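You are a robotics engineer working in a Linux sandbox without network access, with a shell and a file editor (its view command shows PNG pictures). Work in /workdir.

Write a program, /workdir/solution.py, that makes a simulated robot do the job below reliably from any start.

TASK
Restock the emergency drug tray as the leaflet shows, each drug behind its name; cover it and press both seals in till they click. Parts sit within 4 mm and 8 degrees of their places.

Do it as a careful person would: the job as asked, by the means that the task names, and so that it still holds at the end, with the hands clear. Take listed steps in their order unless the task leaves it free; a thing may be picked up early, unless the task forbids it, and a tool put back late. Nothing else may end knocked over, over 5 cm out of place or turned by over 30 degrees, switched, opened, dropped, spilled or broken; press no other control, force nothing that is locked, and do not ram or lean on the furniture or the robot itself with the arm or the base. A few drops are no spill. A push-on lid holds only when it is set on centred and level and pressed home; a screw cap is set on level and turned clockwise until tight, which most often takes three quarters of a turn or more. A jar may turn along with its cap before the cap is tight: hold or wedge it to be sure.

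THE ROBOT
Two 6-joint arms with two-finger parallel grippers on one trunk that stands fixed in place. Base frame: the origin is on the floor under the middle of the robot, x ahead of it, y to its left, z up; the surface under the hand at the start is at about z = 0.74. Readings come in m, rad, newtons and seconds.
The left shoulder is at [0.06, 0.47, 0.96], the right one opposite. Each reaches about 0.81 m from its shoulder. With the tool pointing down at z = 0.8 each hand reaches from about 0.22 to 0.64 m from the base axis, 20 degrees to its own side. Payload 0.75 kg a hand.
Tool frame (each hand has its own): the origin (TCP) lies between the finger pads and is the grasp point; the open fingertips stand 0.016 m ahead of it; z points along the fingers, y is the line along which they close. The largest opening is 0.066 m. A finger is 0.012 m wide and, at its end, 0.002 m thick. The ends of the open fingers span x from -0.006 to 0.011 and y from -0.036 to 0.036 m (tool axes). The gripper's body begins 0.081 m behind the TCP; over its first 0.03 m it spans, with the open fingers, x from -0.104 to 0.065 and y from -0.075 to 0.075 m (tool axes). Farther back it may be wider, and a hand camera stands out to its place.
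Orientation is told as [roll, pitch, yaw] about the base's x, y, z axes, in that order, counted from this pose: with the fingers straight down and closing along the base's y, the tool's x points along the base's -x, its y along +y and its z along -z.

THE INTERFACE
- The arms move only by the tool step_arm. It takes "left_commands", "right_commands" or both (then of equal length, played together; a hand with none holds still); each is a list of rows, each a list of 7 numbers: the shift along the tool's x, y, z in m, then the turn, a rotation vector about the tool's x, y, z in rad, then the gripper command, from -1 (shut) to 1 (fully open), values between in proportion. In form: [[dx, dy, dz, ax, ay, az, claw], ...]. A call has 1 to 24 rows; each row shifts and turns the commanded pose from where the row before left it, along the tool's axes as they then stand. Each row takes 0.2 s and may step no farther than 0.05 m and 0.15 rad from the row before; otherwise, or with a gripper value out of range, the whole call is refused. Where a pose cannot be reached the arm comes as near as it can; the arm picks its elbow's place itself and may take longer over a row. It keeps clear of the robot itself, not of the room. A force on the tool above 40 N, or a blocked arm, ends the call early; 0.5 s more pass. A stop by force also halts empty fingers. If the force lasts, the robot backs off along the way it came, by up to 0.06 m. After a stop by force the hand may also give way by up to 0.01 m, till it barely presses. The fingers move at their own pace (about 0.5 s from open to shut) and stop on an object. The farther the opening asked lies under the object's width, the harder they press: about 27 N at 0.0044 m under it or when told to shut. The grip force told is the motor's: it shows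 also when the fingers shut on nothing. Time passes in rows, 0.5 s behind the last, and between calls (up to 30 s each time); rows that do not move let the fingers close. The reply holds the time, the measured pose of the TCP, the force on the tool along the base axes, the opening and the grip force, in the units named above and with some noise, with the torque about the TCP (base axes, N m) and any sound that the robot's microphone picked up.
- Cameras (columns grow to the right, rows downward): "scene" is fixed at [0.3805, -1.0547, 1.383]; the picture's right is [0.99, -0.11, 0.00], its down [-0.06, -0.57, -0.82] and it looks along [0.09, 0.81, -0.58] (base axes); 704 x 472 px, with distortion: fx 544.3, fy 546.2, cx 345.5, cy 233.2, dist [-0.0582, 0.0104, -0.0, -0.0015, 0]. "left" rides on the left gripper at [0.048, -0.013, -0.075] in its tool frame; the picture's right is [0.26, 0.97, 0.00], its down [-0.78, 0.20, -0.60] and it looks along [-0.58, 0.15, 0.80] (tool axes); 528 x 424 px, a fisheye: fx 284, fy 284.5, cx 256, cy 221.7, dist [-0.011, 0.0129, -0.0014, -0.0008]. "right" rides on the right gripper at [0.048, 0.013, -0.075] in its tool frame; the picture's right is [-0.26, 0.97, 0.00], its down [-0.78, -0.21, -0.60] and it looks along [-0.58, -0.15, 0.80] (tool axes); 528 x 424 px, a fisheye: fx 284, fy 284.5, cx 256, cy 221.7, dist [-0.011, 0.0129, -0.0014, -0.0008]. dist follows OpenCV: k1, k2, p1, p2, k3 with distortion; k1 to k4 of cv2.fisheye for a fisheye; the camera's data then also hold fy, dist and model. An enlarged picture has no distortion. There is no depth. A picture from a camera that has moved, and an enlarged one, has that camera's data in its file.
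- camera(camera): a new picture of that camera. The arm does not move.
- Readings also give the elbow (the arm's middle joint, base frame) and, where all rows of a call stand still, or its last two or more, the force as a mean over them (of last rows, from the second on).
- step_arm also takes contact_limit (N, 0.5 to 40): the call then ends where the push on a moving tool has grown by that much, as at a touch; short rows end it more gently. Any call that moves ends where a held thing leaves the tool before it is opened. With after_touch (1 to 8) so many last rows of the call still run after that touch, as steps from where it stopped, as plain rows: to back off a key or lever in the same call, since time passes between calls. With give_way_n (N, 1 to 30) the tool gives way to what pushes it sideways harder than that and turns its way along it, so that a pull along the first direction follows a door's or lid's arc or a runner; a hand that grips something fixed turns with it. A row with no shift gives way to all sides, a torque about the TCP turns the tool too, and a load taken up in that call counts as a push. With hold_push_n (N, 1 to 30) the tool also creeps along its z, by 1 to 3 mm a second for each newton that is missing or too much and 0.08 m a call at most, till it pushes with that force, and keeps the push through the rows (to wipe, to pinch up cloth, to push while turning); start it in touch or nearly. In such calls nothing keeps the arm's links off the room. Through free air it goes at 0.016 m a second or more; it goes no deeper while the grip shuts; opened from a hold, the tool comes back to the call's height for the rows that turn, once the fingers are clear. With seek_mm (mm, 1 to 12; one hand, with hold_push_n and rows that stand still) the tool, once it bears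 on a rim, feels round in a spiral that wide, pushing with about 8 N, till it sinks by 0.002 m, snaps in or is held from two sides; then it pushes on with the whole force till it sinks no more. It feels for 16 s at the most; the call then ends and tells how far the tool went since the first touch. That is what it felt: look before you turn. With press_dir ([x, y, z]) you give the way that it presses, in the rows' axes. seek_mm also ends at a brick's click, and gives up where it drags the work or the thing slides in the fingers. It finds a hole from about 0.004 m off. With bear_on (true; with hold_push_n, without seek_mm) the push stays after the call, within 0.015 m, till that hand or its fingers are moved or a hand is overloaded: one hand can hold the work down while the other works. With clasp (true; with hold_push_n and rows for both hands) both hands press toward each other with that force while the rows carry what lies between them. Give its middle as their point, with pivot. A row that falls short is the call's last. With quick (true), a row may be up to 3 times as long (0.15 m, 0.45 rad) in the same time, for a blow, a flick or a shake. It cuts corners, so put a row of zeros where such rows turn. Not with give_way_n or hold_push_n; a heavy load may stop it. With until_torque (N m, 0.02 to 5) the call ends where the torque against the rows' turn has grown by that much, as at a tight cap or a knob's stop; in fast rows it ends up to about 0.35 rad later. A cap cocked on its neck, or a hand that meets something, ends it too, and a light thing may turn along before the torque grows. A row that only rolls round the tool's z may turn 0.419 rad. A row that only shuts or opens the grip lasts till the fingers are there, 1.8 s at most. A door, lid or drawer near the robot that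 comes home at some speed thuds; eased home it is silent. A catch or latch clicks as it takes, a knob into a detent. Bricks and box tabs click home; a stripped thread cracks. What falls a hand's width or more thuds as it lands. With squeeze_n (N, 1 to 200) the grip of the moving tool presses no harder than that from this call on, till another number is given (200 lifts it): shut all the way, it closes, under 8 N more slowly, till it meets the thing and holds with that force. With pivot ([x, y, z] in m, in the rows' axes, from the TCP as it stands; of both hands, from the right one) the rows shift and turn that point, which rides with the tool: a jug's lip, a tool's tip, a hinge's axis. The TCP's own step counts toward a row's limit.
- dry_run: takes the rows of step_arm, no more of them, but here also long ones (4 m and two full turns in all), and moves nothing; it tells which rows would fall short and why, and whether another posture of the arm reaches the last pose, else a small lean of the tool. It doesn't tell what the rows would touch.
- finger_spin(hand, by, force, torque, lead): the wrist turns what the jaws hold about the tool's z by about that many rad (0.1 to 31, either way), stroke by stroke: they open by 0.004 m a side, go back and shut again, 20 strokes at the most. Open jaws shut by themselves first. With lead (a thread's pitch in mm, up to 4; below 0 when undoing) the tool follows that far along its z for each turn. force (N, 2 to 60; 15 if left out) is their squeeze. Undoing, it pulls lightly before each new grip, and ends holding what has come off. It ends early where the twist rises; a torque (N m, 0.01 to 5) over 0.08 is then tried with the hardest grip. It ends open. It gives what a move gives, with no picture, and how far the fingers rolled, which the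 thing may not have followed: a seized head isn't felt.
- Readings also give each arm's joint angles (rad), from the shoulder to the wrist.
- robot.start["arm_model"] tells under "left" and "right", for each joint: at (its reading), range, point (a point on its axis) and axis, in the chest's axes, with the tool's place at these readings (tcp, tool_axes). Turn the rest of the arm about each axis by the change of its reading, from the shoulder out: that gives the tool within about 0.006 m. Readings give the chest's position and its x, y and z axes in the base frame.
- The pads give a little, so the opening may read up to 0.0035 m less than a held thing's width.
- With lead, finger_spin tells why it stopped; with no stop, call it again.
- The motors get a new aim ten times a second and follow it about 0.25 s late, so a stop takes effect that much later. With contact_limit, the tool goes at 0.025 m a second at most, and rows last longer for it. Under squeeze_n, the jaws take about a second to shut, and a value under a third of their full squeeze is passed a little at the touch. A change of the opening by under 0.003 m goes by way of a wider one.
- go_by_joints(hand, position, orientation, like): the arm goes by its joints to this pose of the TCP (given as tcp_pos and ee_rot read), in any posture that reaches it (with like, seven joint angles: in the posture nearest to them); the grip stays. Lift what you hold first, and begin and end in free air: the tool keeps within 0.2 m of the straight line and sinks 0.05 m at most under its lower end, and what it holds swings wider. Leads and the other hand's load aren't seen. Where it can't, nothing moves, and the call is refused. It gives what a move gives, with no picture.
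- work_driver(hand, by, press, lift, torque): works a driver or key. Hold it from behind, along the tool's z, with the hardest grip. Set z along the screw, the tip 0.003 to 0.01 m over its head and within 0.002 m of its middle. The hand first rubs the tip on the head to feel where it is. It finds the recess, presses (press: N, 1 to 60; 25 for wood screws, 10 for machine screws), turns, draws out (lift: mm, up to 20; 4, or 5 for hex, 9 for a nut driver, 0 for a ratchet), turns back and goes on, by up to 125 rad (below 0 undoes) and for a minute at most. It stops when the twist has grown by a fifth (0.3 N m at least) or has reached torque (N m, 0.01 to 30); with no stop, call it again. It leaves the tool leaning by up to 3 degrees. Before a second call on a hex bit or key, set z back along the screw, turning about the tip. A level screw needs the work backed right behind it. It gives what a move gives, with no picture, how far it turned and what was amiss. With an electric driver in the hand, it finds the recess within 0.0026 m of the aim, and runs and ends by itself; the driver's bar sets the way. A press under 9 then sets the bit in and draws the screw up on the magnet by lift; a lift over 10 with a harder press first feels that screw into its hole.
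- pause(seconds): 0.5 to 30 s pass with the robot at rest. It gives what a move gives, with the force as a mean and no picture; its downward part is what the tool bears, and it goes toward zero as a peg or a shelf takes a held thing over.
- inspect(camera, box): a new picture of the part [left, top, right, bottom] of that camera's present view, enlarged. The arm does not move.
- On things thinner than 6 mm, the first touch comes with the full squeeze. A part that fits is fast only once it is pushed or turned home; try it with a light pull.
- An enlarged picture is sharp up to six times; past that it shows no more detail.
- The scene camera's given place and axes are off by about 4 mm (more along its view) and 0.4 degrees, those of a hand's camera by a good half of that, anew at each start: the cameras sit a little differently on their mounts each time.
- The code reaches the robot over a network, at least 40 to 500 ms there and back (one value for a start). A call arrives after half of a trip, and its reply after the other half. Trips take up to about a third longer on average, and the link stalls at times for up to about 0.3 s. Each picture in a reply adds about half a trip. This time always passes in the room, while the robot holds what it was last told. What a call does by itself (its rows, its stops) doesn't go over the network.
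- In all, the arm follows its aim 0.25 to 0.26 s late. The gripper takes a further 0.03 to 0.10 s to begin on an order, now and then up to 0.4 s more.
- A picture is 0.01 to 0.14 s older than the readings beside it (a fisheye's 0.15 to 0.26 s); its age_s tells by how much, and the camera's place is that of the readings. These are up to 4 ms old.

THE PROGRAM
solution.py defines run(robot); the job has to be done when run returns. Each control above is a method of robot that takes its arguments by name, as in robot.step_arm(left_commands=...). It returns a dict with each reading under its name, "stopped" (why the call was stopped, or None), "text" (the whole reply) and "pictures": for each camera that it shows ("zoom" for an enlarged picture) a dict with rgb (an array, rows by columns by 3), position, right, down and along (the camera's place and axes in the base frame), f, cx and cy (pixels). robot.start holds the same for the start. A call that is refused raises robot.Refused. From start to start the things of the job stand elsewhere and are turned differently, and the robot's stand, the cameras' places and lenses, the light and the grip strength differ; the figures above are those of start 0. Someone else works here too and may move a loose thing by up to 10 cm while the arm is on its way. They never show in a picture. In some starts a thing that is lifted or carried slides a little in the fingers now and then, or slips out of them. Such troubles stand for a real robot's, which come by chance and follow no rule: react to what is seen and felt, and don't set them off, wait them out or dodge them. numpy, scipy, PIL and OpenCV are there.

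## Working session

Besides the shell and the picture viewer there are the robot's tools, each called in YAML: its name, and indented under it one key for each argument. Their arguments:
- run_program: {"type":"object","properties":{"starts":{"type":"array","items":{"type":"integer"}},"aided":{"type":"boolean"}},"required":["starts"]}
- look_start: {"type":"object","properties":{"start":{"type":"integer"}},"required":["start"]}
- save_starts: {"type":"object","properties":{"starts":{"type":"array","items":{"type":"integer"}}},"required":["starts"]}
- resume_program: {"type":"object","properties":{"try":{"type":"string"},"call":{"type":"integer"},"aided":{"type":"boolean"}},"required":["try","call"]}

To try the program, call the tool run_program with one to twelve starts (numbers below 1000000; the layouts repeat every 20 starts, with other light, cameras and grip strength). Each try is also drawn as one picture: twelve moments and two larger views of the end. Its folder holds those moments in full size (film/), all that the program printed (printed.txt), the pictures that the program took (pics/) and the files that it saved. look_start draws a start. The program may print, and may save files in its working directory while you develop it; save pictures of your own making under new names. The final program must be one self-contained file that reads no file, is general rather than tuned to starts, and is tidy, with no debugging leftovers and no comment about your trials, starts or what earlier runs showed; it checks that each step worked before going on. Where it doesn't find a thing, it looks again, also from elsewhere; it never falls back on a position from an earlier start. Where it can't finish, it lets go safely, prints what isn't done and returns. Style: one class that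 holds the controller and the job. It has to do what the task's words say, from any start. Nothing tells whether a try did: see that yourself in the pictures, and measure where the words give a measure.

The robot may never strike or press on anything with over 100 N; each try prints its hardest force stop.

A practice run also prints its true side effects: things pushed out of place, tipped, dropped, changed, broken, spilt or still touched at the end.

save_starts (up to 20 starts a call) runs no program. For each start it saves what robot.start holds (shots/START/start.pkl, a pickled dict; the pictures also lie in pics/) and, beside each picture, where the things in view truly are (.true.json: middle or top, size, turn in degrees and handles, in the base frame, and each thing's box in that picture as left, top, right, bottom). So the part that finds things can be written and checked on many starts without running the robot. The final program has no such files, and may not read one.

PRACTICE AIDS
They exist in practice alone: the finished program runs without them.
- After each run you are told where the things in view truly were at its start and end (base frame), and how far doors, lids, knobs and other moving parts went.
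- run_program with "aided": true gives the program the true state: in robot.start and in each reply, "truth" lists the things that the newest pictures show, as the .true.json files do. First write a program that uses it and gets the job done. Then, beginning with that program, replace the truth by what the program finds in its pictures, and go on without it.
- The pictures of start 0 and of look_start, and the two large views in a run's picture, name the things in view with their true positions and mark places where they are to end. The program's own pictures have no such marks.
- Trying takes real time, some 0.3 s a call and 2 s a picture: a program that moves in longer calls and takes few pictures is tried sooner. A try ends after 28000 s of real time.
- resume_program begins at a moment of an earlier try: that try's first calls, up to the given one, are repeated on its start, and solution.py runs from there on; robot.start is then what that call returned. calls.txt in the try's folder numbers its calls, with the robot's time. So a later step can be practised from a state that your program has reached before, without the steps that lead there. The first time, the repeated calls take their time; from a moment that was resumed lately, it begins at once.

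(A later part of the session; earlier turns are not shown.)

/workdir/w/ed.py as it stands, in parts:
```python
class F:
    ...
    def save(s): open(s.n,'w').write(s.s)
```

```bash
cd /workdir; cat src/40_ctl.py
```

```text
# ---------------------------------------------------------------- the robot and its job

CAMERA_AT = np.array([48, 0, -75]) * MM
# The gripper's housing, the wrist and the camera, and how near to the robot's base each may come when it is low.
BULGES = np.array([[-104, 0, -120], [0, 0, -200], [64, 0, -75]]) * MM
NEAREST = np.array([0.26, 0.26, 0.185])
OPEN = 66 * MM
LIGHT_SQUEEZE, FULL_SQUEEZE = 10, 200
REACH = 0.595
FARTHEST = 0.72
STIFFNESS = np.array([200, 200, 200, 25, 25, 25])
PARKED = dict(left=aimed(-0.5, 0.1, [0.30, 0.27, 1.02]), right=aimed(0.0, 0.1, [0.36, -0.50, 1.02]))
# How far a hand's model may be off: joint zeros, the arm's footing and the tool's seat.
MODEL_SPREAD = np.r_[np.array([2, 1, 1, 6, 1.5, 6]) * DEG, [4 * MM] * 3, np.array([0.5, 0.7, 0.3]) * DEG,
                     [1 * MM] * 3, [0.3 * DEG] * 3]
WORK_MIDDLE = np.array([0.45, -0.15, 0.8])
LOOSELY = [50, 50, 50, 9, 9, 17]
# Where to aim beside a mouth, one try after the other: along the hand's heading and to its left.
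OFFSETS = np.array([[-0.6, 0, 0], [-1.8, 0, 0], [0.4, -0.6, 0], [-0.7, 0.8, 0], [-1.2, -1, 0], [-3, 0, 0], [1.6, 0, 0]]) * MM
# Where to look for loose parts: hand, middle of the view, heading and tilt.
STATIONS = [("left", (0.39, 0.055), -0.8, 0.15), ("left", (0.53, 0.055), -0.5, 0.3), ("left", (0.36, -0.08), -1.1, 0.3),
            ("left", (0.42, 0.21), -0.3, 0.15), ("left", (0.60, 0.18), -0.6, 0.45), ("right", (0.52, -0.09), 0.8, 0.3),
            ("right", (0.36, -0.16), 0.6, 0.1), ("right", (0.48, -0.27), 0.1, 0.15), ("right", (0.36, -0.34), -0.2, 0.1),
            ("right", (0.62, -0.12), 0.5, 0.5), ("right", (0.40, 0.05), 1.0, 0.35), ("right", (0.52, -0.42), 0.0, 0.2)]


def raised(pose, height):
    return shift(z=height) @ pose


def is_near(pose, other, distance, angle):
    return (np.abs(untwist(inv(other) @ pose)) < np.repeat([distance, angle], 3)).all()


def heading_of(tool):
    return np.arctan2(-tool[0, 1], tool[1, 1])


def meets_base(tool):
    x, _, z = carry(tool, BULGES).T
    return ((x < NEAREST) & (z < 0.87 + np.maximum(0, 0.16 - x))).any()


def slant_cost(tool):
    """The hand works best leaning a little."""
    return 1.5 * (np.pi - lean_of(tool) - 0.25) ** 2


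def opening_for(width, skew):
    return min(width + (13 + 35 * abs(skew)) * MM, OPEN)


def around(middle, size):
    return np.asarray(middle) + size * np.array([[x, y, 0] for x in (-1, 0, 1) for y in (-1, 0, 1)])


class Restocker:
    def __init__(self, robot):
        self.robot = robot
        self.state = robot.start
        self.hands = {}
        for side in ("left", "right"):
            chain = make_chain(robot.start["arm_model"][side], np.array(robot.start["chest position"]))
            picture, read = robot.start["pictures"][side], self.read_pose(side)
            mount = inv(read) @ self.given_pose(picture)
            self.hands[side] = Record(
                side=side, chain=chain, angles=chain.at.copy(), command=read, opening=OPEN, parked=False,
                model=np.zeros(18), given_mount=mount, mount=mount, gain=white_balance(picture["rgb"]), lens=picture,
                lag=np.array([[-4, -19, -7, -4, -6, -6], [4, 7, 9, 4, 3, 6]]) * MM, lead=np.zeros(6),
                load=None, hold=None, barred=[])
        self.left, self.right = self.hands["left"], self.hands["right"]
        self.tray = self.cover = None
        self.calibrated = self.filled = self.covered = self.clicked = False
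        self.loose, self.stocked, self.pinned, self.sealed = [], {}, set(), set()
        self.relay, self.tries = None, Counter()
        self.ceiling = TABLE + 102 * MM
        self.take(robot.start)

    # ------------------------------------------------------------ readings and the hand's model

    def read_pose(self, side):
        turn = Rotation.from_euler("xyz", self.state[side + "_ee_rot"]).as_matrix()
        return frame(turn @ DOWNWARD, self.state[side + "_tcp_pos"])

    @staticmethod
    def given_pose(picture):
        axes = np.array([picture["right"], picture["down"], picture["along"]]).T
        return frame(Rotation.from_matrix(axes).as_matrix(), picture["position"])

    def take(self, reply):
        self.state = reply
        self.clicked |= any("heard" in row and ("snap" in row or "click" in row) for row in reply.get("text", "").splitlines())
        for hand in self.hands.values():
            rough = np.array(reply[hand.side + "_joint angles"])[JOINTS]
            hand.angles = inverse(hand.chain, self.read_pose(hand.side), rough)[0]
        return reply

    def gap(self, hand):
        return self.state[hand.side + "_opening"]

    @staticmethod
    def footing(model):
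        return frame(at=WORK_MIDDLE) @ twist(model[6:12]) @ frame(at=-WORK_MIDDLE)

    def tool(self, hand, angles=None, model=None):
        """Where the fingers truly are."""
        angles, model = hand.angles if angles is None else angles, hand.model if model is None else model
        return self.footing(model) @ forward(hand.chain, angles + model[:6]) @ twist(model[12:])

    @staticmethod
    def azimuth(hand, place):
        way = place - hand.chain.points[1]
        return np.arctan2(way[1], way[0])

    def angles_for(self, hand, goal):
        """The joint readings at which the fingers truly are at the goal."""
        model = hand.model
        wanted = inv(self.footing(model)) @ goal @ inv(twist(model[12:]))
        angles, miss = inverse(hand.chain, wanted, posture(hand.chain, wanted))
        if miss > 10 * MM:
            raise RuntimeError(f"the {hand.side} hand cannot reach {goal[:3, 3].round(2)}")
        return angles - model[:6]

    # ------------------------------------------------------------ moving
    # Friction holds each joint short of its command. hand.lag tells by how much, when the joint turns
    # backward and forward, and every command leads its goal by that much.

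    @staticmethod
    def still(hand, count=1):
        return [[0.0] * 6 + [float(np.clip(2 * hand.opening / OPEN - 1, -1, 1))]] * count

    def rows_to(self, hand, goal, stride=35 * MM):
        way = untwist(inv(hand.command) @ goal)
        count = int(max(1, np.ceil(np.linalg.norm(way[:3]) / stride), np.ceil(np.linalg.norm(way[3:]) / 0.13)))
        hand.command = goal
        return [[*(twist(way * k / count)[:3, :3].T @ way[:3] / count).tolist(), *(way[3:] / count).tolist(),
                 self.still(hand)[0][6]] for k in range(count)]

    def leads(self, hand, angles, sense):
        """The lead of each joint for its sense of turning; raising the arm takes more when it is stretched."""
        stretch = np.linalg.norm((carry(forward(hand.chain, angles), 0.6 * WRIST) - hand.chain.points[1])[:2])
        backward = hand.lag[0] * [1, (stretch / 0.49) ** 2, 1, 1, 1, 1]
        return np.where(sense > 0, hand.lag[1], np.where(sense < 0, backward, hand.lead))

    def anchor(self, hand):
        hand.command = forward(hand.chain, hand.angles + hand.lead)

    def play(self, hand, rows, **limits):
        for begin in range(0, len(rows), 24):
            reply = self.take(self.robot.step_arm(**{hand.side + "_commands": rows[begin:begin + 24]}, **limits))
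            if reply["stopped"]:
                hand.lead = hand.lag.mean(0)
            if reply["stopped"] or "out of reach" in reply["text"]:
                self.anchor(hand)
                break
        if hand.load and self.gap(hand) < 8 * MM:
            name, hand.load = hand.load.name, None
            raise RuntimeError(f"the {name} slipped out of the fingers")
        if reply["stopped"]:
            raise RuntimeError(f"the {hand.side} hand was stopped: {reply['stopped']}")
        return reply

    def go(self, hand, *goals, stride=35 * MM, wait=0, straight=False):
        """Go through the poses. To start straight, the joints first take up their new leads."""
        rows, angles, hand.parked = [], hand.angles, False
        for goal in goals:
            before, angles = angles, self.angles_for(hand, goal)
            turned = angles - before
            hand.lead = self.leads(hand, angles, np.sign(turned) * (np.abs(turned) > 0.002))
            command = forward(hand.chain, angles + hand.lead)
            if straight or stride < 10 * MM:
                rows += self.rows_to(hand, forward(hand.chain, before + hand.lead))
            if abs(turned[5]) > 2:
                halfway = forward(hand.chain, before + turned / 2)[:3, :3]
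                rows += self.rows_to(hand, frame(halfway, (hand.command[:3, 3] + command[:3, 3]) / 2), stride)
            rows += self.rows_to(hand, command, stride)
        self.play(hand, rows + self.still(hand, wait))
        for joint in np.flatnonzero(np.abs(turned) > 0.03):
            hand.lag[int(turned[joint] > 0), joint] += 0.2 * np.clip(angles[joint] - hand.angles[joint], -0.01, 0.01)

    def glide(self, hand, goal, stride=6 * MM):
        """Go on the same way, with the same lead."""
        command = forward(hand.chain, self.angles_for(hand, goal) + hand.lead)
        return self.play(hand, self.rows_to(hand, command, stride))

    def bear_down(self, hand, force):
        """Push straight down from where the fingers are."""
        torques = forward(hand.chain, hand.angles + hand.model[:6], True)[1][:3].T @ (-force * UP)
        command = forward(hand.chain, hand.angles + hand.lead + torques / STIFFNESS)
        return self.play(hand, self.rows_to(hand, command, 10 * MM) + self.still(hand))

    def home_in(self, hand, goal, point, tolerance, tries):
        """Bring a point of the tool onto its place from above, with every joint ready to go on straight down.

        The same slow approach is repeated, each time corrected by a part of what the one before missed.
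        """
        angles = self.angles_for(hand, goal)
        onward = self.angles_for(hand, raised(goal, -10 * MM)) - angles
        sense = np.where(onward > 0, 1, -1)
        run_up = sense * np.maximum(np.abs(onward), 0.012)
        hand.lead = self.leads(hand, angles, sense)
        slack = sense * np.clip(sense * (hand.lead - self.leads(hand, angles, -sense)), 0.006, 0.03)
        for attempt in range(tries):
            end = angles + hand.lead
            rows = self.rows_to(hand, forward(hand.chain, end - run_up - slack)) + self.still(hand)
            for share in (1, 2 / 3, 1 / 3, 0):
                rows += self.rows_to(hand, forward(hand.chain, end - share * run_up))
            self.play(hand, rows)
            miss = carry(goal, point) - carry(self.tool(hand), point)
            if attempt and np.linalg.norm(miss) > (14 * MM if attempt < tries - 1 else 7 * MM):
                raise RuntimeError(f"something is in the {hand.side} hand's way")
            if not attempt:
                hand.lag[(sense > 0) * 1, range(6)] += 0.3 * np.clip(angles - hand.angles, -0.01, 0.01)
            if np.linalg.norm(miss * [1, 1, 0.3]) < tolerance * (1 + 0.15 * attempt) or attempt == tries - 1:
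                return
            hand.lead = hand.lead + (0.5 if attempt else 0.8) * (angles - hand.angles)

    def can_reach(self, hand, goal):
        """Ask the robot whether the hand gets to the pose; one that it does not get to is barred from then on."""
        command = hand.command
        rows = self.rows_to(hand, forward(hand.chain, self.angles_for(hand, goal)))
        hand.command = command
        if "every row is in reach" in self.robot.dry_run(**{hand.side + "_commands": rows})["text"]:
            return True
        hand.barred.append(goal)
        return False

    def grip(self, hand, opening, **limits):
        hand.opening = opening
        self.play(hand, self.still(hand), **limits)

    def aloft(self, hand, tool):
        """The pose above this one, drawn in if out of reach, at which the fingers and their load clear everything."""
        lowest = carry(tool, GRIPPER_CORNERS)[:, 2].min()
        if hand.load:
            lowest = min(lowest, carry(tool @ hand.hold, hand.load.foot * UP)[2] - hand.load.margin)
        above = raised(tool, max(0.0, self.ceiling - lowest))
        arm = carry(above, WRIST) - hand.chain.points[1]
        too_far = np.linalg.norm(arm[:2]) - np.sqrt(max(0.0, (REACH + 7 * MM) ** 2 - arm[2] ** 2))
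        return frame(at=-max(0.0, too_far) * unit(arm * [1, 1, 0])) @ above

    def rise(self, hand, wait=0):
        tool = self.tool(hand)
        above = self.aloft(hand, tool)
        if above[2, 3] > tool[2, 3] + 5 * MM:
            self.go(hand, above, stride=20 * MM, wait=wait, straight=True)

    def travel(self, hand, goal):
        """Go to the pose by way of the free air above, and come to rest there."""
        other = self.left if hand is self.right else self.right
        self.park(other)
        self.rise(hand)
        goal = self.aloft(hand, goal)
        for attempt in range(4):
            if attempt > 1 or hand.angles[4] < 0 or abs(self.angles_for(hand, goal) - hand.angles)[3] > 2.6:
                self.swing(hand, goal)
            self.go(hand, goal, wait=2)
            if is_near(self.tool(hand), goal, 15 * MM, 0.05):
                return
            self.anchor(hand)
        raise RuntimeError(f"the {hand.side} hand does not get to {goal[:3, 3].round(2)}")

    def swing(self, hand, goal):
        """Change the arm's posture by its joints, well above everything."""
        tool = self.tool(hand)
        self.go(hand, raised(tool, max(5 * MM, self.ceiling + 90 * MM - tool[2, 3])))
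        angles = self.angles_for(hand, raised(goal, max(0.0, self.ceiling + 90 * MM - goal[2, 3])))
        pose = forward(hand.chain, angles)
        turn = Rotation.from_matrix(pose[:3, :3] @ DOWNWARD).as_euler("xyz")
        self.take(self.robot.go_by_joints(hand=hand.side, position=pose[:3, 3].tolist(), orientation=turn.tolist(),
                                          like=np.insert(angles, 2, 0).tolist()))
        hand.command = self.read_pose(hand.side)

    def park(self, hand):
        if not hand.parked:
            self.rise(hand)
            self.go(hand, PARKED[hand.side])
            hand.parked = True

    # ------------------------------------------------------------ looking

    def view_of(self, hand, picture):
        angles = inverse(hand.chain, self.given_pose(picture) @ inv(hand.given_mount), hand.angles)[0]
        view = make_view(picture, hand.gain, self.tool(hand, angles) @ hand.mount)
        view.angles, view.hand, view.tool = angles, hand, self.tool(hand, angles)
        return view

    def look(self, hand, points=None):
        """A picture of the hand's camera, enlarged to the part that holds the points."""
        if points is None:
            return self.view_of(hand, self.robot.camera(camera=hand.side)["pictures"][hand.side])
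        lens = make_view(hand.lens, 1, self.tool(hand) @ hand.mount)
        pixels = np.clip(project(lens, points), [70, 0], lens.size - [70, 60])
        low, high = pixels.min(0) - 12, pixels.max(0) + 12
        half = min(max(45, (high - low).max() / 2), lens.size.min() / 2)
< truncated lines 298-716 >
...e in SHAPES else 110 * MM
        return self.look(hand, np.vstack([around(carry(pose, hand.load.foot * UP), size),
                                          carry(self.tool(hand), [[0, 0, -30 * MM]]), *points]))

    def set_down(self, hand, goals):
        """Leave the load at one of the goals, outside the tray."""
        load, goal = hand.load, self.easiest(hand, goals)
        clear = 24 * MM if load.name == "seal" else 12 * MM
        self.travel(hand, goal @ inv(hand.hold))
        self.go(hand, raised(goal, clear) @ inv(hand.hold), stride=20 * MM, wait=2)
        self.succeeds(self.match_load, hand, self.look_at_load(hand))
        if load.name == "seal":
            self.home_in(hand, raised(goal, clear) @ inv(hand.hold), carry(hand.hold, load.foot * UP), 0.7 * MM, 5)
            self.glide(hand, goal @ inv(hand.hold))
        else:
            self.go(hand, raised(goal, -2 * MM) @ inv(hand.hold), stride=5 * MM)
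        pose = frame(goal[:3, :3], [*(self.tool(hand) @ hand.hold)[:2, 3], goal[2, 3]])
        self.release(hand)
        if load.name == "cover":
            self.cover = pose
        else:
            self.loose.append(Record(name=load.name, pose=pose, astray=lean_of(pose) > 0.05))
        self.rise(hand)

    def free_spots(self):
        """Poses on bare table that both hands reach."""
        middle = np.array([0.34, -0.11, TABLE])
        if self.relay is None:
            self.view_from(self.left, middle, -1.1, 0.45, 0.25)
            view = self.look(self.left, around(middle, 0.11))
            self.note(view, 1)
            colours, places = top_view(view, middle, TABLE, 0.12, 3 * MM)
            bare = cv2.medianBlur((likeness(to_hsv(colours), BOARD_BLUE) < 0.5).astype(np.uint8), 3)
            self.relay = places, cv2.distanceTransform(bare, cv2.DIST_L2, 3) * 3 * MM
        places, room = self.relay
        solids = tray_solids(self.tray) + [body for part in self.loose for body in part_solids(part)]
        room = np.minimum(np.minimum(room + 15 * MM, gaps(places + 5 * MM * UP, solids)), 50 * MM)
        room = np.where(places[..., 0] > 0.303, room - 0.15 * np.linalg.norm(places - [0.3, -0.09, TABLE], axis=2), -1)
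        return self.spun(yawed(-np.pi / 2, places.reshape(-1, 3)[room.argmax()]), 0.2)

    def insert(self, hand, goals, depth, entry, clear):
        """Lower the load into the tray until it is entry deep; gives the goal it goes to and the tool's pose there.

        The goals are poses in the tray's frame, and they lie depth below the mouth.
        """
        foot = hand.load.foot * UP
        for offset in OFFSETS:
            goal = inv(self.tray) @ self.easiest(hand, self.on_tray(goals))
            self.travel(hand, self.tray @ goal @ inv(hand.hold))
            view = self.look_at_load(hand, around((self.tray @ goal)[:3, 3], 70 * MM))
            self.match_load(hand, view)
            tray = self.match_tray(view, self.tray, [4, 4, 2, 0.5, 0.5, 1.5], (16, 10, 6, 4, 3))
            if tray is None:
                self.find_tray()
                continue
            goal = inv(self.tray) @ self.easiest(hand, self.on_tray(goals))
            self.go(hand, self.aloft(hand, tray @ goal @ inv(hand.hold)),
                    raised(tray @ goal, depth + clear + 5 * MM) @ inv(hand.hold), stride=15 * MM, wait=2)
            view = self.look_at_load(hand)
            self.match_load(hand, view)
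            closer = self.match_tray(view, tray, [1.5, 1.5, 1, 0.2, 0.2, 0.2], (10, 6, 4, 3))
            seat = (tray if closer is None else closer) @ goal @ inv(hand.hold)
            seat = frame(at=carry(yawed(heading_of(seat)), offset)) @ seat
            self.home_in(hand, raised(seat, depth + clear), carry(hand.hold, foot), 0.7 * MM, 5)
            self.glide(hand, raised(seat, depth - entry))
            if (self.tool(hand) - seat)[2, 3] < depth - entry + 3 * MM:
                return goal, seat
        raise RuntimeError(f"the {hand.load.name} does not go into its place")

    def easiest(self, hand, goals):
        cost, goal = self.best_goal(hand, hand.hold, hand.load.held, goals)
        if not np.isfinite(cost):
            raise RuntimeError(f"the {hand.load.name} cannot be put in its place as it is held")
        return goal

    def stock(self, pocket):
        name, x, y = pocket
        slot = shift(x * MM, y * MM, -POCKET_DEPTH)
        goals = self.spun(slot, 0.15) if SHAPES[name].is_round else [(0.0, slot)]
        hand = self.fetch(name, self.on_tray(goals))
        goal, seat = self.insert(hand, goals, POCKET_DEPTH, 7 * MM, 2.5 * MM)
        self.glide(hand, raised(seat, -MM))
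        self.release(hand)
        self.stocked[pocket] = goal
        self.rise(hand)

    # ------------------------------------------------------------ the cover

    def match_cover(self, view, starts, spread):
        for start in starts:
            found = fit(view, cover_outline, start, spread, (24, 16, 10, 6, 4, 3))
            if found.count > 60 and found.share > 0.55:
                return found.pose
        return None

    def find_cover(self):
        stations = [(0.44, -0.575, -0.2), (0.44, -0.48, 0.0), (0.42, -0.66, -0.5), (0.54, -0.57, 0.3)]
        stations.insert(4 if self.cover is None else 0, (*(self.tray if self.cover is None else self.cover)[:2, 3], 0.3))
        for x, y, heading in stations:
            self.view_from(self.right, np.array([x, y, BOARD + COVER_HEIGHT]), heading, 0.1, 0.27)
            view = self.look(self.right, around([x, y, BOARD + COVER_HEIGHT], 0.17))
            pose = self.match_cover(view, spot_cover(view, [x, y]), [15, 15, 15, 3, 3, 8])
            if pose is not None:
                self.cover = yawed(wrap(yaw_of(pose), np.pi), pose[:3, 3])
                return
        raise RuntimeError("the cover is not to be seen")

    def pick_cover(self):
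        hand, hold = self.right, inv(aimed(0, 0.1, 12 * MM * UP) @ frame(at=-PAD))
        hand.opening = 34 * MM
        self.travel(hand, raised(self.cover, 50 * MM) @ inv(hold))
        view = self.look(hand, around(self.cover[:3, 3], 75 * MM))
        pose = self.match_cover(view, [self.cover], [4, 4, 2, 3, 3, 2])
        if pose is None:
            raise RuntimeError("the cover is no longer where it was")
        self.cover = yawed(yaw_of(pose), pose[:3, 3])
        self.reach_down(hand, self.cover @ inv(hold), 20 * MM)
        load = Record(name="cover", outline_of=cover_outline, foot=-COVER_HEIGHT, margin=25 * MM, astray=False)
        self.seize(hand, load, self.cover, 16 * MM)
        self.cover = None
        self.go(hand, raised(self.tool(hand), 25 * MM), stride=7 * MM)

    def put_cover(self):
        hand, skirt = self.right, COVER_HEIGHT - COVER_SEAT[2, 3]
        self.find_cover()
        self.pick_cover()
        _, seat = self.insert(hand, [(0.0, COVER_SEAT), (0.0, COVER_SEAT @ yawed(np.pi))], skirt, 10 * MM, 4 * MM)
        self.glide(hand, raised(seat, -3 * MM))
        self.release(hand)
        self.cover, self.ceiling = self.tray @ COVER_SEAT, FOAM + 105 * MM
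        self.go(hand, raised(seat, 60 * MM), stride=20 * MM, straight=True)
        if not self.cover_sits():
            raise RuntimeError("the cover does not sit on the tray")

    def cover_sits(self):
        self.covered = True
        self.view_from(self.right, carry(self.tray, COVER_SEAT[:3, 3]), self.azimuth(self.right, self.tray[:3, 3]), 0.1, 0.24)
        view = self.look(self.right, around(carry(self.tray, COVER_SEAT[:3, 3]), 0.16))
        tray = self.seek_tray(view)
        cover = None if tray is None else self.match_cover(view, [tray @ COVER_SEAT], [6, 6, 10, 3, 3, 3])
        self.covered = cover is not None and np.abs(
            carry(inv(tray @ COVER_SEAT) @ cover, around([0, 0, 0], 0.1)) - around([0, 0, 0], 0.1)).max() < 4.5 * MM
        return self.covered

    # ------------------------------------------------------------ the seals

    def put_seal(self, end):
        goals = self.spun(shift(end * LUG, 0, SEAL_SEAT + 8 * MM), 0)
        hand = self.fetch("seal", self.on_tray(goals))
        goal, seat = self.insert(hand, goals, 12 * MM, 10 * MM, 2.5 * MM)
        self.glide(hand, raised(seat, -2 * MM))
        self.release(hand)
        self.pinned.add(end)
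        self.rise(hand)

    def press_seal(self, end):
        """Press until the click is heard. A seal that was pressed before may be home already and stay silent."""
        top = SEAL_SEAT + SHAPES["seal"].height
        points, solids = gripper_points(0), cover_solids(self.cover)

        def pressing(place, heading, tilt):
            return aimed(heading, tilt, place) @ shift(-(4 + 4 * ramp(tilt, 0, 0.05)) * MM, 0, -TIP)

        place = carry(self.tray, [end * (LUG + MM), 0, top])
        cost, hand, tool = min(((self.effort(hand, tool, points, solids) + 8 * tilt, hand, tool)
                                for hand in self.hands.values() for tilt in np.arange(0, 0.9, 0.05)
                                for tool in (pressing(place, heading, tilt) for heading in np.arange(-180, 180, 10) * DEG)),
                               key=by_cost)
        hand.opening = 0
        self.travel(hand, tool)
        before = self.tray
        self.check_seal(hand, end)
        if np.linalg.norm((self.tray - before)[:2, 3]) > 10 * MM:
            raise RuntimeError("the tray is no longer where it was")
        tool = self.tray @ inv(before) @ tool
        self.clicked = False
        self.reach_down(hand, raised(tool, 5 * MM), 15 * MM)
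        for force in (12, 16, 20):
            if not self.clicked:
                self.bear_down(hand, force)
        miss = (self.tool(hand) - tool)[:3, 3]
        self.tries[end] += 1
        self.go(hand, raised(tool, 20 * MM), stride=12 * MM, straight=True)
        self.rise(hand, 2)
        self.check_seal(hand, end)
        was_home = self.tries[end] > 1 and abs(miss[2]) < 1.5 * MM and np.linalg.norm(miss) < 6 * MM
        if not (self.clicked or was_home):
            raise RuntimeError("a seal did not click home")
        self.sealed.add(end)

    def check_seal(self, hand, end):
        """See that the seal stands in its lug."""
        view = self.look(hand, around(carry(self.tray, [end * 125 * MM, 0, 10 * MM]), 70 * MM))
        tray = self.match_tray(view, self.tray, [4, 4, 2, 0.5, 0.5, 1.5], (16, 10, 6, 4, 3))
        if tray is None:
            self.find_tray()
            raise RuntimeError("the tray is no longer where it was")
        seat = tray @ shift(end * LUG, 0, SEAL_SEAT + 2 * MM)
        if fit(view, outline_for("seal"), seat, [0.5, 0.5, 5, 1, 1, 0.01], (16, 10, 6, 4, 3)).share < 0.5:
            self.pinned.discard(end)
            raise RuntimeError("a seal is not in its lug")

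    # ------------------------------------------------------------ the job

    def check_tray(self):
        """See which pockets hold their drug, seated; those that should but do not seem to get further looks."""
        slots = {pocket: shift(pocket[1] * MM, pocket[2] * MM, -POCKET_DEPTH) for pocket in POCKETS}
        seated = set()
        for x, y, distance in ((-55, 10, 0.27), (45, 0, 0.27), (-10, 20, 0.31)):
            target = carry(self.tray, np.array([x, y, 32]) * MM)
            self.view_from(self.right, target, yaw_of(self.tray) + np.pi / 2, 0.4, distance)
            view = self.look(self.right, around(raised(self.tray, 30 * MM)[:3, 3], 0.13))
            tray = self.seek_tray(view)
            if tray is None:
                self.find_tray()
                continue
            solids = {pocket: part_solids(Record(name=pocket[0], pose=tray @ slots[pocket])) for pocket in self.stocked}
            seated |= {pocket for pocket in POCKETS if self.sits(
                view, pocket[0], tray @ slots[pocket], [solids[other][0] for other in solids if other != pocket])}
            if seated >= set(self.stocked):
                break
        self.stocked = {pocket: slots[pocket] for pocket in seated}

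    @staticmethod
    def sits(view, name, pose, screens):
        found = fit(view, outline_for(name), pose, [1.5, 1.5, 1, 1, 1, 0.01 if SHAPES[name].is_round else 2], (8, 5, 3),
                    screens=screens)
        top = SHAPES[name].height * UP
        return found.count > 24 and found.share > 0.45 and np.linalg.norm(carry(found.pose, top) - carry(pose, top)) < 5 * MM

    def free_hands(self):
        """Stand drugs on the table; put a fallen one, a seal or the cover back where it was taken from."""
        for hand in self.hands.values():
            if hand.load:
                self.rise(hand)
                goes_back = hand.load.astray or hand.load.name in ("seal", "cover")
                self.set_down(hand, [(0.0, hand.load.origin)] if goes_back else self.free_spots())

    def fill_tray(self):
        """Stock the pockets in the leaflet's order; one that has failed three times waits for the others."""
        for pocket in sorted(POCKETS, key=lambda pocket: self.tries[pocket] // 3):
            if pocket not in self.stocked:
                self.tries[pocket] += 1
                self.stock(pocket)
        self.check_tray()
        if len(self.stocked) < len(POCKETS):
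            raise RuntimeError("not every drug sits in its pocket")
        self.filled = True

    def work(self):
        """Take the job on from wherever it stands."""
        self.free_hands()
        if not self.calibrated:
            self.calibrate()
        elif not self.filled:
            self.check_tray()
        if not self.filled:
            self.survey()
            self.fill_tray()
        if not self.covered:
            self.put_cover()
        if len(self.pinned) < 2:
            self.survey()
        for end in (-1, 1):
            if end not in self.pinned:
                self.put_seal(end)
            if end not in self.sealed:
                self.press_seal(end)

    def undone(self):
        return ([f"stock {pocket[0]}" for pocket in POCKETS if pocket not in self.stocked]
                + ["cover the tray"] * (not self.covered) + ["press in a seal"] * (2 - len(self.sealed)))

    def succeeds(self, step, *arguments):
        try:
            step(*arguments)
            return True
        except (RuntimeError, ValueError, self.robot.Refused) as trouble:
            print("Trouble:", trouble)
            return False

    def run(self):
        """Work on after a trouble for as long as the job still gets further; then clear the hands."""
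        fewest, failures = len(self.undone()), 0
        while failures < 4 and not self.succeeds(self.work):
            failures = 1 if len(self.undone()) < fewest else failures + 1
            fewest = min(fewest, len(self.undone()))
        self.succeeds(self.free_hands)
        for hand in self.hands.values():
            self.succeeds(self.park, hand)
        steps = ", ".join(f"{count} x {step}" for step, count in Counter(self.undone()).items())
        print(f"Not done: {steps}." if steps else "The tray is stocked, covered and sealed.")
```

```bash
cd /workdir; sed -n 296,520p src/40_ctl.py
```

```text
        low, high = pixels.min(0) - 12, pixels.max(0) + 12
        half = min(max(45, (high - low).max() / 2), lens.size.min() / 2)
        middle = np.clip((low + high) / 2, half, lens.size - half)
        box = [int(round(value)) for value in (*(middle - half), *(middle + half))]
        return self.view_of(hand, self.robot.inspect(camera=hand.side, box=box)["pictures"]["zoom"])

    def view_from(self, hand, target, heading, tilt, distance=0.26):
        """Move the camera to where it sees the target clear of the fingers."""
        self.rise(hand)
        hand.opening = hand.opening if hand.load else OPEN
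        pose = aimed(heading, tilt)
        sight = CAMERA_AT + distance * np.array([-0.24, 0, 0.97])
        self.travel(hand, frame(at=target - carry(pose, sight)) @ pose)

    # ------------------------------------------------------------ learning where the hands truly are

    def seat_camera(self, hand):
        """Find how the camera sits on the gripper, from the fingers that it sees."""
        picture, outline = hand.lens, finger_outline(self.gap(hand))
        for tilt in (0.4, -0.2, None):
            found = fit(make_view(picture, hand.gain, hand.given_mount), lambda eye: outline, np.eye(4),
                        [2.5] * 3 + [0.25] * 3, (25, 16, 10, 6, 4, 3), about=frame(at=CAMERA_AT))
            if found.share > 0.7 and found.strain < 4:
                hand.mount = inv(found.pose) @ hand.given_mount
                return
            if tilt is not None:
                self.go(hand, PARKED[hand.side] @ twist([0, 0, 0, 0, tilt, 0]), wait=2)
                picture = self.robot.camera(camera=hand.side)["pictures"][hand.side]

    def solve_models(self, sights):
        """Fit both hands' models, and the tray's place, to what the cameras saw of the tray."""
        hands = list(self.hands.values())
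        noise = np.array([0.3 * MM] * 3 + [0.1 * DEG] * 3)

        def unpack(x):
            models = {hand.side: x[18 * k:18 * k + 18] * MODEL_SPREAD for k, hand in enumerate(hands)}
            return models, yawed(x[38], [x[36], x[37], FOAM])

        def misses(x):
            models, tray = unpack(x)
            return [untwist(inv(self.tool(sight.hand, sight.angles, models[sight.hand.side]) @ sight.hand.mount)
                            @ tray @ inv(sight.tray)) / noise for sight in sights]

        start = np.r_[(*(hand.model / MODEL_SPREAD for hand in hands), self.tray[:2, 3], yaw_of(self.tray))]
        best = least_squares(lambda x: np.concatenate([*misses(x), x[:36]]), start, x_scale="jac", max_nfev=15).x
        models, self.tray = unpack(best)
        for hand in hands:
            hand.model = models[hand.side]
        return np.abs(misses(best)).max()

    def calibrate(self):
        """Look at the tray from several sides with each hand; its print serves as the gauge."""
        sights = []

        def add(view):
            tray = self.seek_tray(view)
            if tray is not None:
                sights.append(Record(hand=view.hand, angles=view.angles, tray=inv(view.pose) @ tray))
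                return self.solve_models(sights)
            return 0.0

        for hand in self.hands.values():
            self.seat_camera(hand)
        add(self.view_of(self.right, self.right.lens))
        if self.tray is None:
            self.find_tray()
        for _ in range(3):
            worst = 0.0
            for heading, tilt in ((-0.9, 0.05), (-0.4, 0.5), (0.3, 0.55), (0.8, 0.15)):
                middle = self.tray[:3, 3]
                self.view_from(self.right, middle, self.azimuth(self.right, middle) + heading, tilt, 0.25)
                worst = max(worst, add(self.look(self.right, around(middle, 0.13))))
            for place, heading, tilt in (([0.45, 0.0, 0.95], -1.6, 0.55), ([0.36, -0.02, 0.97], -1.1, 0.45),
                                         ([0.30, -0.08, 0.93], -0.6, 0.5), ([0.42, -0.08, 0.87], -1.2, 0.8)):
                self.travel(self.left, aimed(heading, tilt, place))
                worst = max(worst, add(self.look(self.left, around(self.tray[:3, 3], 0.14))))
            if worst < 8 and all(sum(sight.hand is hand for sight in sights) >= 3 for hand in self.hands.values()):
                self.calibrated = True
                return
            sights.clear()
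        raise RuntimeError("the views of the tray do not agree")

    # ------------------------------------------------------------ finding things

    def stocked_parts(self):
        return [Record(name=name, pose=self.tray @ pose) for (name, _, _), pose in self.stocked.items()]

    def part_solids_but(self, one):
        return [body for part in self.loose + self.stocked_parts() if part is not one for body in part_solids(part)]

    def load_solids(self, hand):
        if hand.load and hand.load.name in SHAPES:
            return part_solids(Record(name=hand.load.name, pose=self.tool(hand) @ hand.hold))
        if hand.load or self.covered:
            return cover_screens(self.tool(hand) @ hand.hold if hand.load else self.cover)
        return []

    def match_tray(self, view, start, spread, reaches):
        """The tray's pose as this picture shows it, or None."""
        outline = np.vstack([NAME_OUTLINE] + [pocket_outline(*pocket) for pocket in POCKETS if pocket not in self.stocked]
                            + [lug_outline(carry(inv(start), view.pose[:3, 3]), end) for end in {-1, 1} - self.pinned])
        screens = [body for part in self.stocked_parts() for body in part_solids(part)] + self.load_solids(view.hand)
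        found = fit(view, lambda eye: outline, start, spread, reaches, screens=screens, about=frame(
            start[:3, :3], carry(start, np.clip(carry(inv(start), view.tool[:3, 3]), [-0.13, -0.09, 0], [0.13, 0.09, 0]))))
        if found.count < 40 or found.share < 0.55 - 0.2 * ramp(found.count, 60, 120):
            return None
        self.tray = yawed(yaw_of(found.pose), [*found.pose[:2, 3], FOAM])
        if self.covered:
            self.cover = self.tray @ COVER_SEAT
        return found.pose

    def seek_tray(self, view):
        """Match the tray where it was last seen, or else anywhere in the picture."""
        def starts():
            if self.tray is not None:
                yield self.tray
            yield from find_pattern(view, NAME_PATCHES, FOAM, [0.48, -0.22], 0.34)

        for start in starts():
            rough = fit(view, lambda eye: NAME_OUTLINE, start, LOOSELY, (20, 14, 9, 6))
            pose = self.match_tray(view, rough.pose, LOOSELY, (6, 4, 3)) if rough.count > 60 else None
            if pose is not None:
                return pose
        return None

    def find_tray(self):
        for x, y, heading in ((0.47, -0.26, 0.1), (0.47, -0.14, 0.7), (0.47, -0.38, -0.3)):
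            self.view_from(self.right, np.array([x, y, FOAM]), heading, 0.15, 0.30)
            if self.seek_tray(self.look(self.right)) is not None:
                return
        raise RuntimeError("the tray is not to be seen")

    def over_tray(self, place):
        return gaps(np.r_[place[:2], TABLE + MM], tray_solids(self.tray)) < 0

    def standing_in(self, view, name, depth):
        """The parts of this name that the picture shows upright, outside the tray."""
        found = []
        for start in spot(view, name, standing_poses(name), outline_for(name)):
            match = fit(view, outline_for(name), start, [4, 4, depth, 0.3, 0.3, 0.01 if SHAPES[name].is_round else 10],
                        (9, 6, 4, 3))
            place = match.pose[:3, 3]
            if match.share > (0.7 if name == "seal" else 0.6) and match.count > 30 and place[0] < FARTHEST \
                    and not self.over_tray(place) and all(np.linalg.norm(place - part.pose[:3, 3]) > 15 * MM for part in found):
                found.append(Record(name=name, pose=yawed(yaw_of(match.pose), place), astray=False))
        return found

    def note(self, view, depth):
        """Enter the parts that the picture shows in the list of loose ones; gives their entries."""
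        entries = []
        for part in (part for name in dict.fromkeys(self.wanted()) for part in self.standing_in(view, name, depth)):
            known = [old for old in self.loose if np.linalg.norm((old.pose - part.pose)[:2, 3]) < 14 * MM]
            if not known:
                self.loose.append(part)
                entries.append(part)
            elif known[0].name == part.name and not known[0].astray:
                turn = yaw_of(known[0].pose if SHAPES[part.name].is_round else part.pose)
                known[0].pose = yawed(turn, part.pose[:3, 3])
                entries.append(known[0])
        return entries

    def wanted(self):
        return [pocket[0] for pocket in POCKETS if pocket not in self.stocked] + ["seal"] * (2 - len(self.pinned))

    def named(self, name):
        return [part for part in self.loose if part.name == name]

    def missing(self, name):
        return self.wanted().count(name) > len(self.named(name))

    def survey(self):
        """Look over the table until all the parts that are still wanted have been seen."""
        self.loose, self.relay, views = [], None, []
        for side, (x, y), heading, tilt in STATIONS:
            self.view_from(self.hands[side], np.array([x, y, BOARD + 40 * MM]), heading, tilt, 0.27)
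            views.append(self.look(self.hands[side], around([x, y, BOARD + 40 * MM], 0.1)))
            self.note(views[-1], 1)
            if not any(map(self.missing, SHAPES)):
                return
        for name in filter(self.missing, SHAPES):
            self.find_astray(views, name)
        for part in [part for part in self.loose if part.astray]:
            middle = middle_of(part)
            if self.cover is None and middle[1] < self.tray[1, 3] - 0.1:
                self.find_cover()
            far, hand = min(((np.linalg.norm((middle - hand.chain.points[1])[:2]), hand) for hand in self.hands.values()),
                            key=by_cost)
            self.view_from(hand, middle, self.azimuth(hand, middle), np.clip((far - 0.53) / 0.3, 0.1, 0.9), 0.21)
            self.succeeds(self.look_again, hand, part)

    def match_astray(self, view, part):
        """The part as the picture shows it near this pose, however it lies or leans; or None."""
        axis, eye = part.pose[:3, 2], view.pose[:3, 3]
        screens = self.part_solids_but(part)
        match = fit(view, outline_for(part.name, True, True), part.pose, [5, 5, 4, 6, 10, 10], (14, 9, 6, 4, 3),
                    about=yawed(np.arctan2(axis[1], axis[0]), middle_of(part)), screens=screens)
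        found = Record(name=part.name, pose=match.pose, astray=True, worth=match.count * match.share ** 3)
        middle = middle_of(found)
        sunk = max(0.0, TABLE + SHAPES[part.name].width / 2 - middle[2])
        found.pose = frame(at=(eye - middle) * sunk / (eye - middle)[2]) @ found.pose
        is_free = gaps(middle, screens + tray_solids(self.tray)) > 3 * MM and middle[0] < FARTHEST
        is_clear = match.count > 40 and match.share > 0.55 - 0.15 * ramp(match.count, 60, 100)
        return found if is_clear and match.strain < 4 and is_free else None

    def find_astray(self, views, name, guesses=()):
        """Search the pictures for parts of this name that have fallen over or onto the tray."""
        known, found = self.part_solids_but(None), [self.match_astray(view, guess) for view, guess in product(views, guesses)]
        for view, floor, stances in product(views, (BOARD, FOAM), (lying_poses(name), standing_poses(name))):
            def may_be(place):
                return (place[0] < FARTHEST and self.over_tray(place) == (floor == FOAM)
                        and not is_hidden(place, view.pose[:3, 3], known))

            on_floor = [raised(stance, floor - BOARD) for stance in stances]
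            starts = spot(view, name, on_floor, outline_for(name, True, True), may_be)
            found += [self.match_astray(view, Record(name=name, pose=start)) for start in starts]
        for part in sorted(filter(None, found), key=lambda part: -part.worth):
            if self.missing(name) and gaps(middle_of(part), self.part_solids_but(None)) > 3 * MM:
                self.loose.append(part)

    def look_again(self, hand, part):
        """Take a close look at a part; gives its corrected entry in the list of loose ones."""
        middle, count = middle_of(part), len(self.named(part.name))
        view = self.look(hand, around(middle if part.astray else carry(part.pose, SHAPES[part.name].height * UP), 55 * MM))
        if part.astray or not any(entry is part for entry in self.note(view, 2)):
            self.loose = [other for other in self.loose if other is not part]
```

```bash
cd /workdir; sed -n 520,720p src/40_ctl.py
```

```text
            self.loose = [other for other in self.loose if other is not part]
            self.find_astray([view], part.name, [part])
        if len(self.named(part.name)) < count:
            raise RuntimeError(f"the {part.name} is no longer where it was")
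        return min(self.named(part.name), key=lambda other: np.linalg.norm(middle_of(other) - middle))

    def match_load(self, hand, view):
        """Find how the load now sits between the fingers."""
        outline_of, pad = hand.load.outline_of, view.tool @ frame(at=PAD)
        spread, best = [3, 0.5, 3, 0.6, 5, 0.6], None
        for x, z, pitch in [(0, 0, 0)] + [(x, z, pitch) for x in (0, -4, 4) for z in (0, 5, 10, 15) for pitch in (0, -12, 12)]:
            start = pad @ twist([x * MM, 0, z * MM, 0, pitch * DEG, 0]) @ inv(pad) @ view.tool @ hand.hold
            found = fit(view, outline_of, start, spread, (16, 10, 6, 4, 3), about=pad)
            if best is None or found.count > best.count:
                best = found
            if best.share > 0.7:
                break
        if best.share < 0.45:
            raise RuntimeError(f"the {hand.load.name} cannot be made out between the fingers")
        hand.hold = inv(view.tool) @ best.pose

    # ------------------------------------------------------------ choosing how to hold things

    def obstacles(self, near, without=None):
        parts = [part for part in self.loose + self.stocked_parts()
                 if part is not without and np.linalg.norm((part.pose - near)[:2, 3]) < 0.2]
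        solids = [body for part in parts for body in part_solids(part)] + [solid(np.eye(4), 9, 9, 0, TABLE - MM)]
        return solids + (cover_solids(self.cover) if self.cover is not None else [])

    def effort(self, hand, tool, points, solids):
        """How awkward a pose of the tool is; endless where it is out of reach or too near something."""
        arm = carry(tool, WRIST) - hand.chain.points[1]
        reach = max(np.linalg.norm(arm), np.linalg.norm(arm + (self.ceiling + 30 * MM - tool[2, 3]) * UP))
        is_barred = any(is_near(tool, barred, 40 * MM, 0.25) for barred in hand.barred)
        if not 0.22 < reach < REACH or tool[2, 2] > -0.35 or meets_base(tool) or is_barred:
            return np.inf
        shoulder, _, swivel, bend, roll = np.abs(posture(hand.chain, tool)[1:])
        if shoulder > 1.17 or swivel > 2 or not 0.22 < bend < 2.05 or roll > 2.8:
            return np.inf
        room = gaps(carry(tool, points), solids).min()
        strain = 0.1 * roll + 0.3 * ramp(reach, REACH - 0.02, REACH) + 0.3 * ramp(bend, 0.45, 0.22)
        return np.inf if room < 2 * MM else (4 * MM / room) ** 2 + strain

    def best_goal(self, hand, hold, width, goals, part=None):
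        """Of the poses at which a part may be left, the easiest with this hold, and its effort."""
        points, solids = gripper_points(width + 7 * MM), self.obstacles(goals[0][1], part)
        if not self.over_tray(goals[0][1][:3, 3]):
            solids += tray_solids(self.tray)
        return min(((extra + self.effort(hand, goal @ inv(hold), points, solids), goal) for extra, goal in goals),
                   key=by_cost)

    def grasps(self, hand, part, grip, skew):
        """For each tilt of the hand, the easiest grasp at this height of the part: its effort, and how the part sits
        between the fingers before and after they shut. They come askew by the given angle and turn the part."""
        shape, is_seal = SHAPES[part.name], part.name == "seal"
        solids, grasps = self.obstacles(part.pose, part) + tray_solids(self.tray), []
        points = {size: gripper_points(opening_for(size, skew)) for size in (shape.length, shape.width)}
        turns = np.arange(-180, 180, 10 if shape.is_round else 90) * DEG if shape.is_round or part.astray else [0.0]
        spins = [yawed(turn) for turn in turns]
        squared = part.pose @ pivoted(skew * part.pose[2, :3], grip * UP)
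        for tilt in np.arange(-2.45, 2.5, 0.1) if part.astray else np.arange(0.075, 0.95 if is_seal else 0.7, 0.075):
            leaning, options = aimed(np.pi / 2, tilt, grip * UP) @ frame(at=-PAD), []
            for turn, spin in zip(turns, spins):
                tool = squared @ spin @ leaning
                if tool[2, 2] < -0.55 and abs(tool[2, 1]) < 0.35:
                    hold = inv(tool) @ squared
                    cost = slant_cost(tool) + (4 * tool[2, 1] ** 2 if is_seal or part.astray else 0.1 * turn ** 2)
                    cost += self.effort(hand, tool, points[breadth(shape, hold)], solids)
                    options.append((cost, inv(tool) @ part.pose, hold))
            grasps += sorted(options, key=by_cost)[:1]
        return sorted(grasps, key=by_cost)

    def best_hold(self, hand, part, goals):
        """The easiest hold that takes the part from where it is to one of the goals, and its effort.

        A fallen part that cannot be grasped the usual way is grasped near its foot, and askew if need be.
        """
        shape, best = SHAPES[part.name], (np.inf, None)
        ways = [(0.0, shape.grip, 0.0)]
        if is_lying(part):
            ways += [(1 + 5 * abs(skew), shape.height - shape.grip, skew) for skew in (0, -0.2, 0.2, -0.4, 0.4)]
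        for extra, grip, skew in ways:
            for cost, first_hold, hold in self.grasps(hand, part, grip, skew) if extra < best[0] else ():
                if extra + cost < best[0]:
                    more, goal = self.best_goal(hand, hold, breadth(shape, hold), goals, part)
                    best = min(best, (extra + cost + more + slant_cost(goal @ inv(hold)), first_hold), key=by_cost)
        return best

    def best_pick(self, parts, goals):
        """The effort, hand and part with which one of the parts is best taken to one of the goals."""
        return min(((self.best_hold(hand, part, goals)[0], hand, part) for hand in self.hands.values() for part in parts),
                   key=by_cost)

    def lying_spots(self, part, goals):
        """Poses in which to lay a fallen part on bare table so that it can be taken on from there to one of the goals."""
        shape, axis, spots = SHAPES[part.name], part.pose[:3, 2], []
        level = twist([0, 0, 0, *(unit(np.cross(UP, axis)) * (np.pi / 2 - lean_of(part.pose)))]) @ frame(part.pose[:3, :3])
        place = self.free_spots()[0][1][:3, 3] + (shape.length if abs(level[2, 0]) > 0.7 else shape.width) / 2 * UP
        others, self.loose = self.loose, [other for other in self.loose if other is not part]
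        for turn in np.arange(0, 360, 30) * DEG:
            laid = Record(name=part.name, pose=yawed(turn, place) @ level @ shift(z=-shape.height / 2), astray=True)
            spots.append((self.best_pick([laid], goals)[0], laid.pose))
        self.loose = others
        return spots

    def on_tray(self, goals):
        return [(extra, self.tray @ goal) for extra, goal in goals]

    @staticmethod
    def spun(pose, cost_of_turn):
        return [(cost_of_turn * abs(turn), pose @ yawed(turn)) for turn in np.arange(-180, 180, 10) * DEG]

    # ------------------------------------------------------------ handling parts

    def fetch(self, name, goals):
        """Get a part into a hand that can leave it at one of the goals, by way of the table if need be."""
        for _ in range(10):
            parts = self.named(name)
            if not parts:
                raise RuntimeError(f"no {name} is to be seen")
            parts = ([part for part in parts if self.over_tray(middle_of(part))]
                     or [part for part in parts if not part.astray] or parts)
            cost, hand, part = self.best_pick(parts, goals)
            if np.isfinite(cost) if name == "seal" else cost < 1.8 and not is_lying(part):
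                if self.pick(hand, part, goals):
                    return hand
            elif not (self.move_on(parts, goals if name == "seal" else self.free_spots())
                      or any(self.move_on([other], self.free_spots()) for other in self.neighbours(parts[0]))):
                break
        raise RuntimeError(f"no hand can take the {name} to its place")

    def move_on(self, parts, spots):
        """Take one of the parts to one of the spots, or lay it so that this can be done next; tells if there was a way."""
        cost, hand, part = self.best_pick(parts, spots)
        if not np.isfinite(cost) and any(map(is_lying, parts)):
            part = next(filter(is_lying, parts))
            spots = self.lying_spots(part, spots)
            cost, hand, part = self.best_pick([part], spots)
        if np.isfinite(cost) and self.pick(hand, part, spots):
            self.set_down(hand, spots)
        return np.isfinite(cost)

    def neighbours(self, part):
        """The loose drugs that may be in the fingers' way to this part, the nearest first."""
        near = [(gaps(carry(part.pose, SHAPES[part.name].grip * UP), part_solids(other)), other)
                for other in self.loose if other is not part and other.name != "seal"]
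        return [other for gap, other in sorted(near, key=by_cost) if gap < 45 * MM]

    def pick(self, hand, part, goals):
        """Take the part up, unless it proves not to be as it was seen or not in reach; tells whether it is held."""
        shape, hold, before = SHAPES[part.name], self.best_hold(hand, part, goals)[1], part.pose
        hand.opening = opening_for(breadth(shape, hold), hold[1, 2])
        self.travel(hand, part.pose @ inv(hold))
        part, marks = self.look_again(hand, part), around(carry(inv(hold), PAD), 10 * MM)
        if np.abs(carry(part.pose, marks) - carry(before, marks))[:, :2].max() > 7 * MM:
            return False
        grasp, ends = part.pose @ inv(hold), carry(part.pose, np.outer([shape.foot, shape.height], UP))[:, 2]
        if part.astray and not self.can_reach(hand, grasp):
            return False
        bulge = shape.length / 2 * np.sin(lean_of(part.pose))
        self.reach_down(hand, grasp, ends.max() + bulge - carry(grasp, PAD)[2] + 8 * MM)
        load = Record(name=part.name, outline_of=outline_for(part.name, True, part.astray), foot=shape.foot,
                      margin=bulge + max(0.0, ends[0] - ends[1]), astray=part.astray)
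        self.seize(hand, load, part.pose, breadth(shape, hold))
        self.loose = [other for other in self.loose if other is not part]
        self.go(hand, raised(self.tool(hand), 12 * MM - shape.foot), stride=7 * MM)
        if part.name == "seal":
            self.grip(hand, 0, squeeze_n=FULL_SQUEEZE)
        return True

    def reach_down(self, hand, grasp, clear):
        self.go(hand, self.aloft(hand, raised(grasp, clear + 8 * MM)), raised(grasp, clear + 8 * MM), stride=20 * MM)
        self.home_in(hand, raised(grasp, clear), PAD, 1.2 * MM, 4)
        self.glide(hand, grasp, 7 * MM)

    def seize(self, hand, load, pose, width):
        """Shut the fingers on the load; a seal is held lightly for as long as its pin is in its post."""
        self.grip(hand, 0, squeeze_n=LIGHT_SQUEEZE if load.name == "seal" else FULL_SQUEEZE)
        if not -4 * MM < self.gap(hand) - width < 2 * MM:
            self.grip(hand, width + 10 * MM)
            raise RuntimeError(f"the fingers did not close on the {load.name}")
        load.held, load.origin = self.gap(hand), pose
        hand.load, hand.hold = load, inv(self.tool(hand)) @ pose
        if load.astray:
            hand.hold = pivoted(np.arcsin(hand.hold[1, 2]) * unit(np.cross([0, 1, 0], hand.hold[:3, 2])), PAD) @ hand.hold
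        hand.hold[:3, 3] -= np.array([0, carry(hand.hold, carry(inv(hand.hold), PAD) * UP)[1], 0])

    def release(self, hand):
        """Each finger opens by half of the room beside it, so that it touches nothing on its way up."""
        held, hand.load, tool = hand.load.held, None, self.tool(hand)
        solids = self.obstacles(tool) + ([] if self.over_tray(tool[:3, 3]) else tray_solids(self.tray))
        room = gaps(carry(tool, gripper_points(held)), solids).min()
        self.grip(hand, min(held + np.clip(room, 10 * MM, 45 * MM), OPEN))

    def look_at_load(self, hand, *points):
        pose = self.tool(hand) @ hand.hold
        size = 40 * MM if hand.load.name in SHAPES else 110 * MM
        return self.look(hand, np.vstack([around(carry(pose, hand.load.foot * UP), size),
                                          carry(self.tool(hand), [[0, 0, -30 * MM]]), *points]))

    def set_down(self, hand, goals):
```

```bash
cd /workdir; cat > w/ends.py <<'E'
import sys
from PIL import Image, ImageDraw
import numpy as np
run=sys.argv[1]; starts=[int(s) for s in sys.argv[2:]]
tiles=[]
for s in starts:
    im=np.array(Image.open(f'runs/{run}_start{s}/film.png').convert('RGB'))
    a=Image.fromarray(im[440:600,1020:1220]).resize((325,260),Image.LANCZOS)
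    b=Image.fromarray(im[600:860,760:1220])
    t=Image.new('RGB',(325+b.size[0],260)); t.paste(a,(0,0)); t.paste(b,(325,0))
    ImageDraw.Draw(t).text((4,4),str(s),fill=(255,0,0))
    tiles.append(t)
w,h=tiles[0].size; cols=2
M=Image.new('RGB',(w*cols,h*((len(tiles)+cols-1)//cols)))
for i,t in enumerate(tiles): M.paste(t,((i%cols)*w,(i//cols)*h))
M.save('w/a.png')
E
python3 w/ends.py 050 113 114 115 116 117 118 119 120 121 122 123 124; ls runs/050_start120 runs/050_start120/film; cat runs/050_start120/printed.txt
```

```text
runs/050_start120:
calls.txt
film
film.png
pics
printed.txt
solution.py

runs/050_start120/film:
00_0s.png
01_37s.png
02_86s.png
03_129s.png
04_210s.png
05_290s.png
06_446s.png
07_614s.png
08_758s.png
09_885s.png
10_1094s.png
11_1240s.png
Trouble: the glucose slipped out of the fingers
Trouble: the seal cannot be put in its place as it is held
Trouble: the seal cannot be put in its place as it is held
Trouble: no hand can take the seal to its place
Trouble: no hand can take the seal to its place
Trouble: no hand can take the seal to its place
Trouble: no hand can take the seal to its place
Not done: 1 x press in a seal.
```

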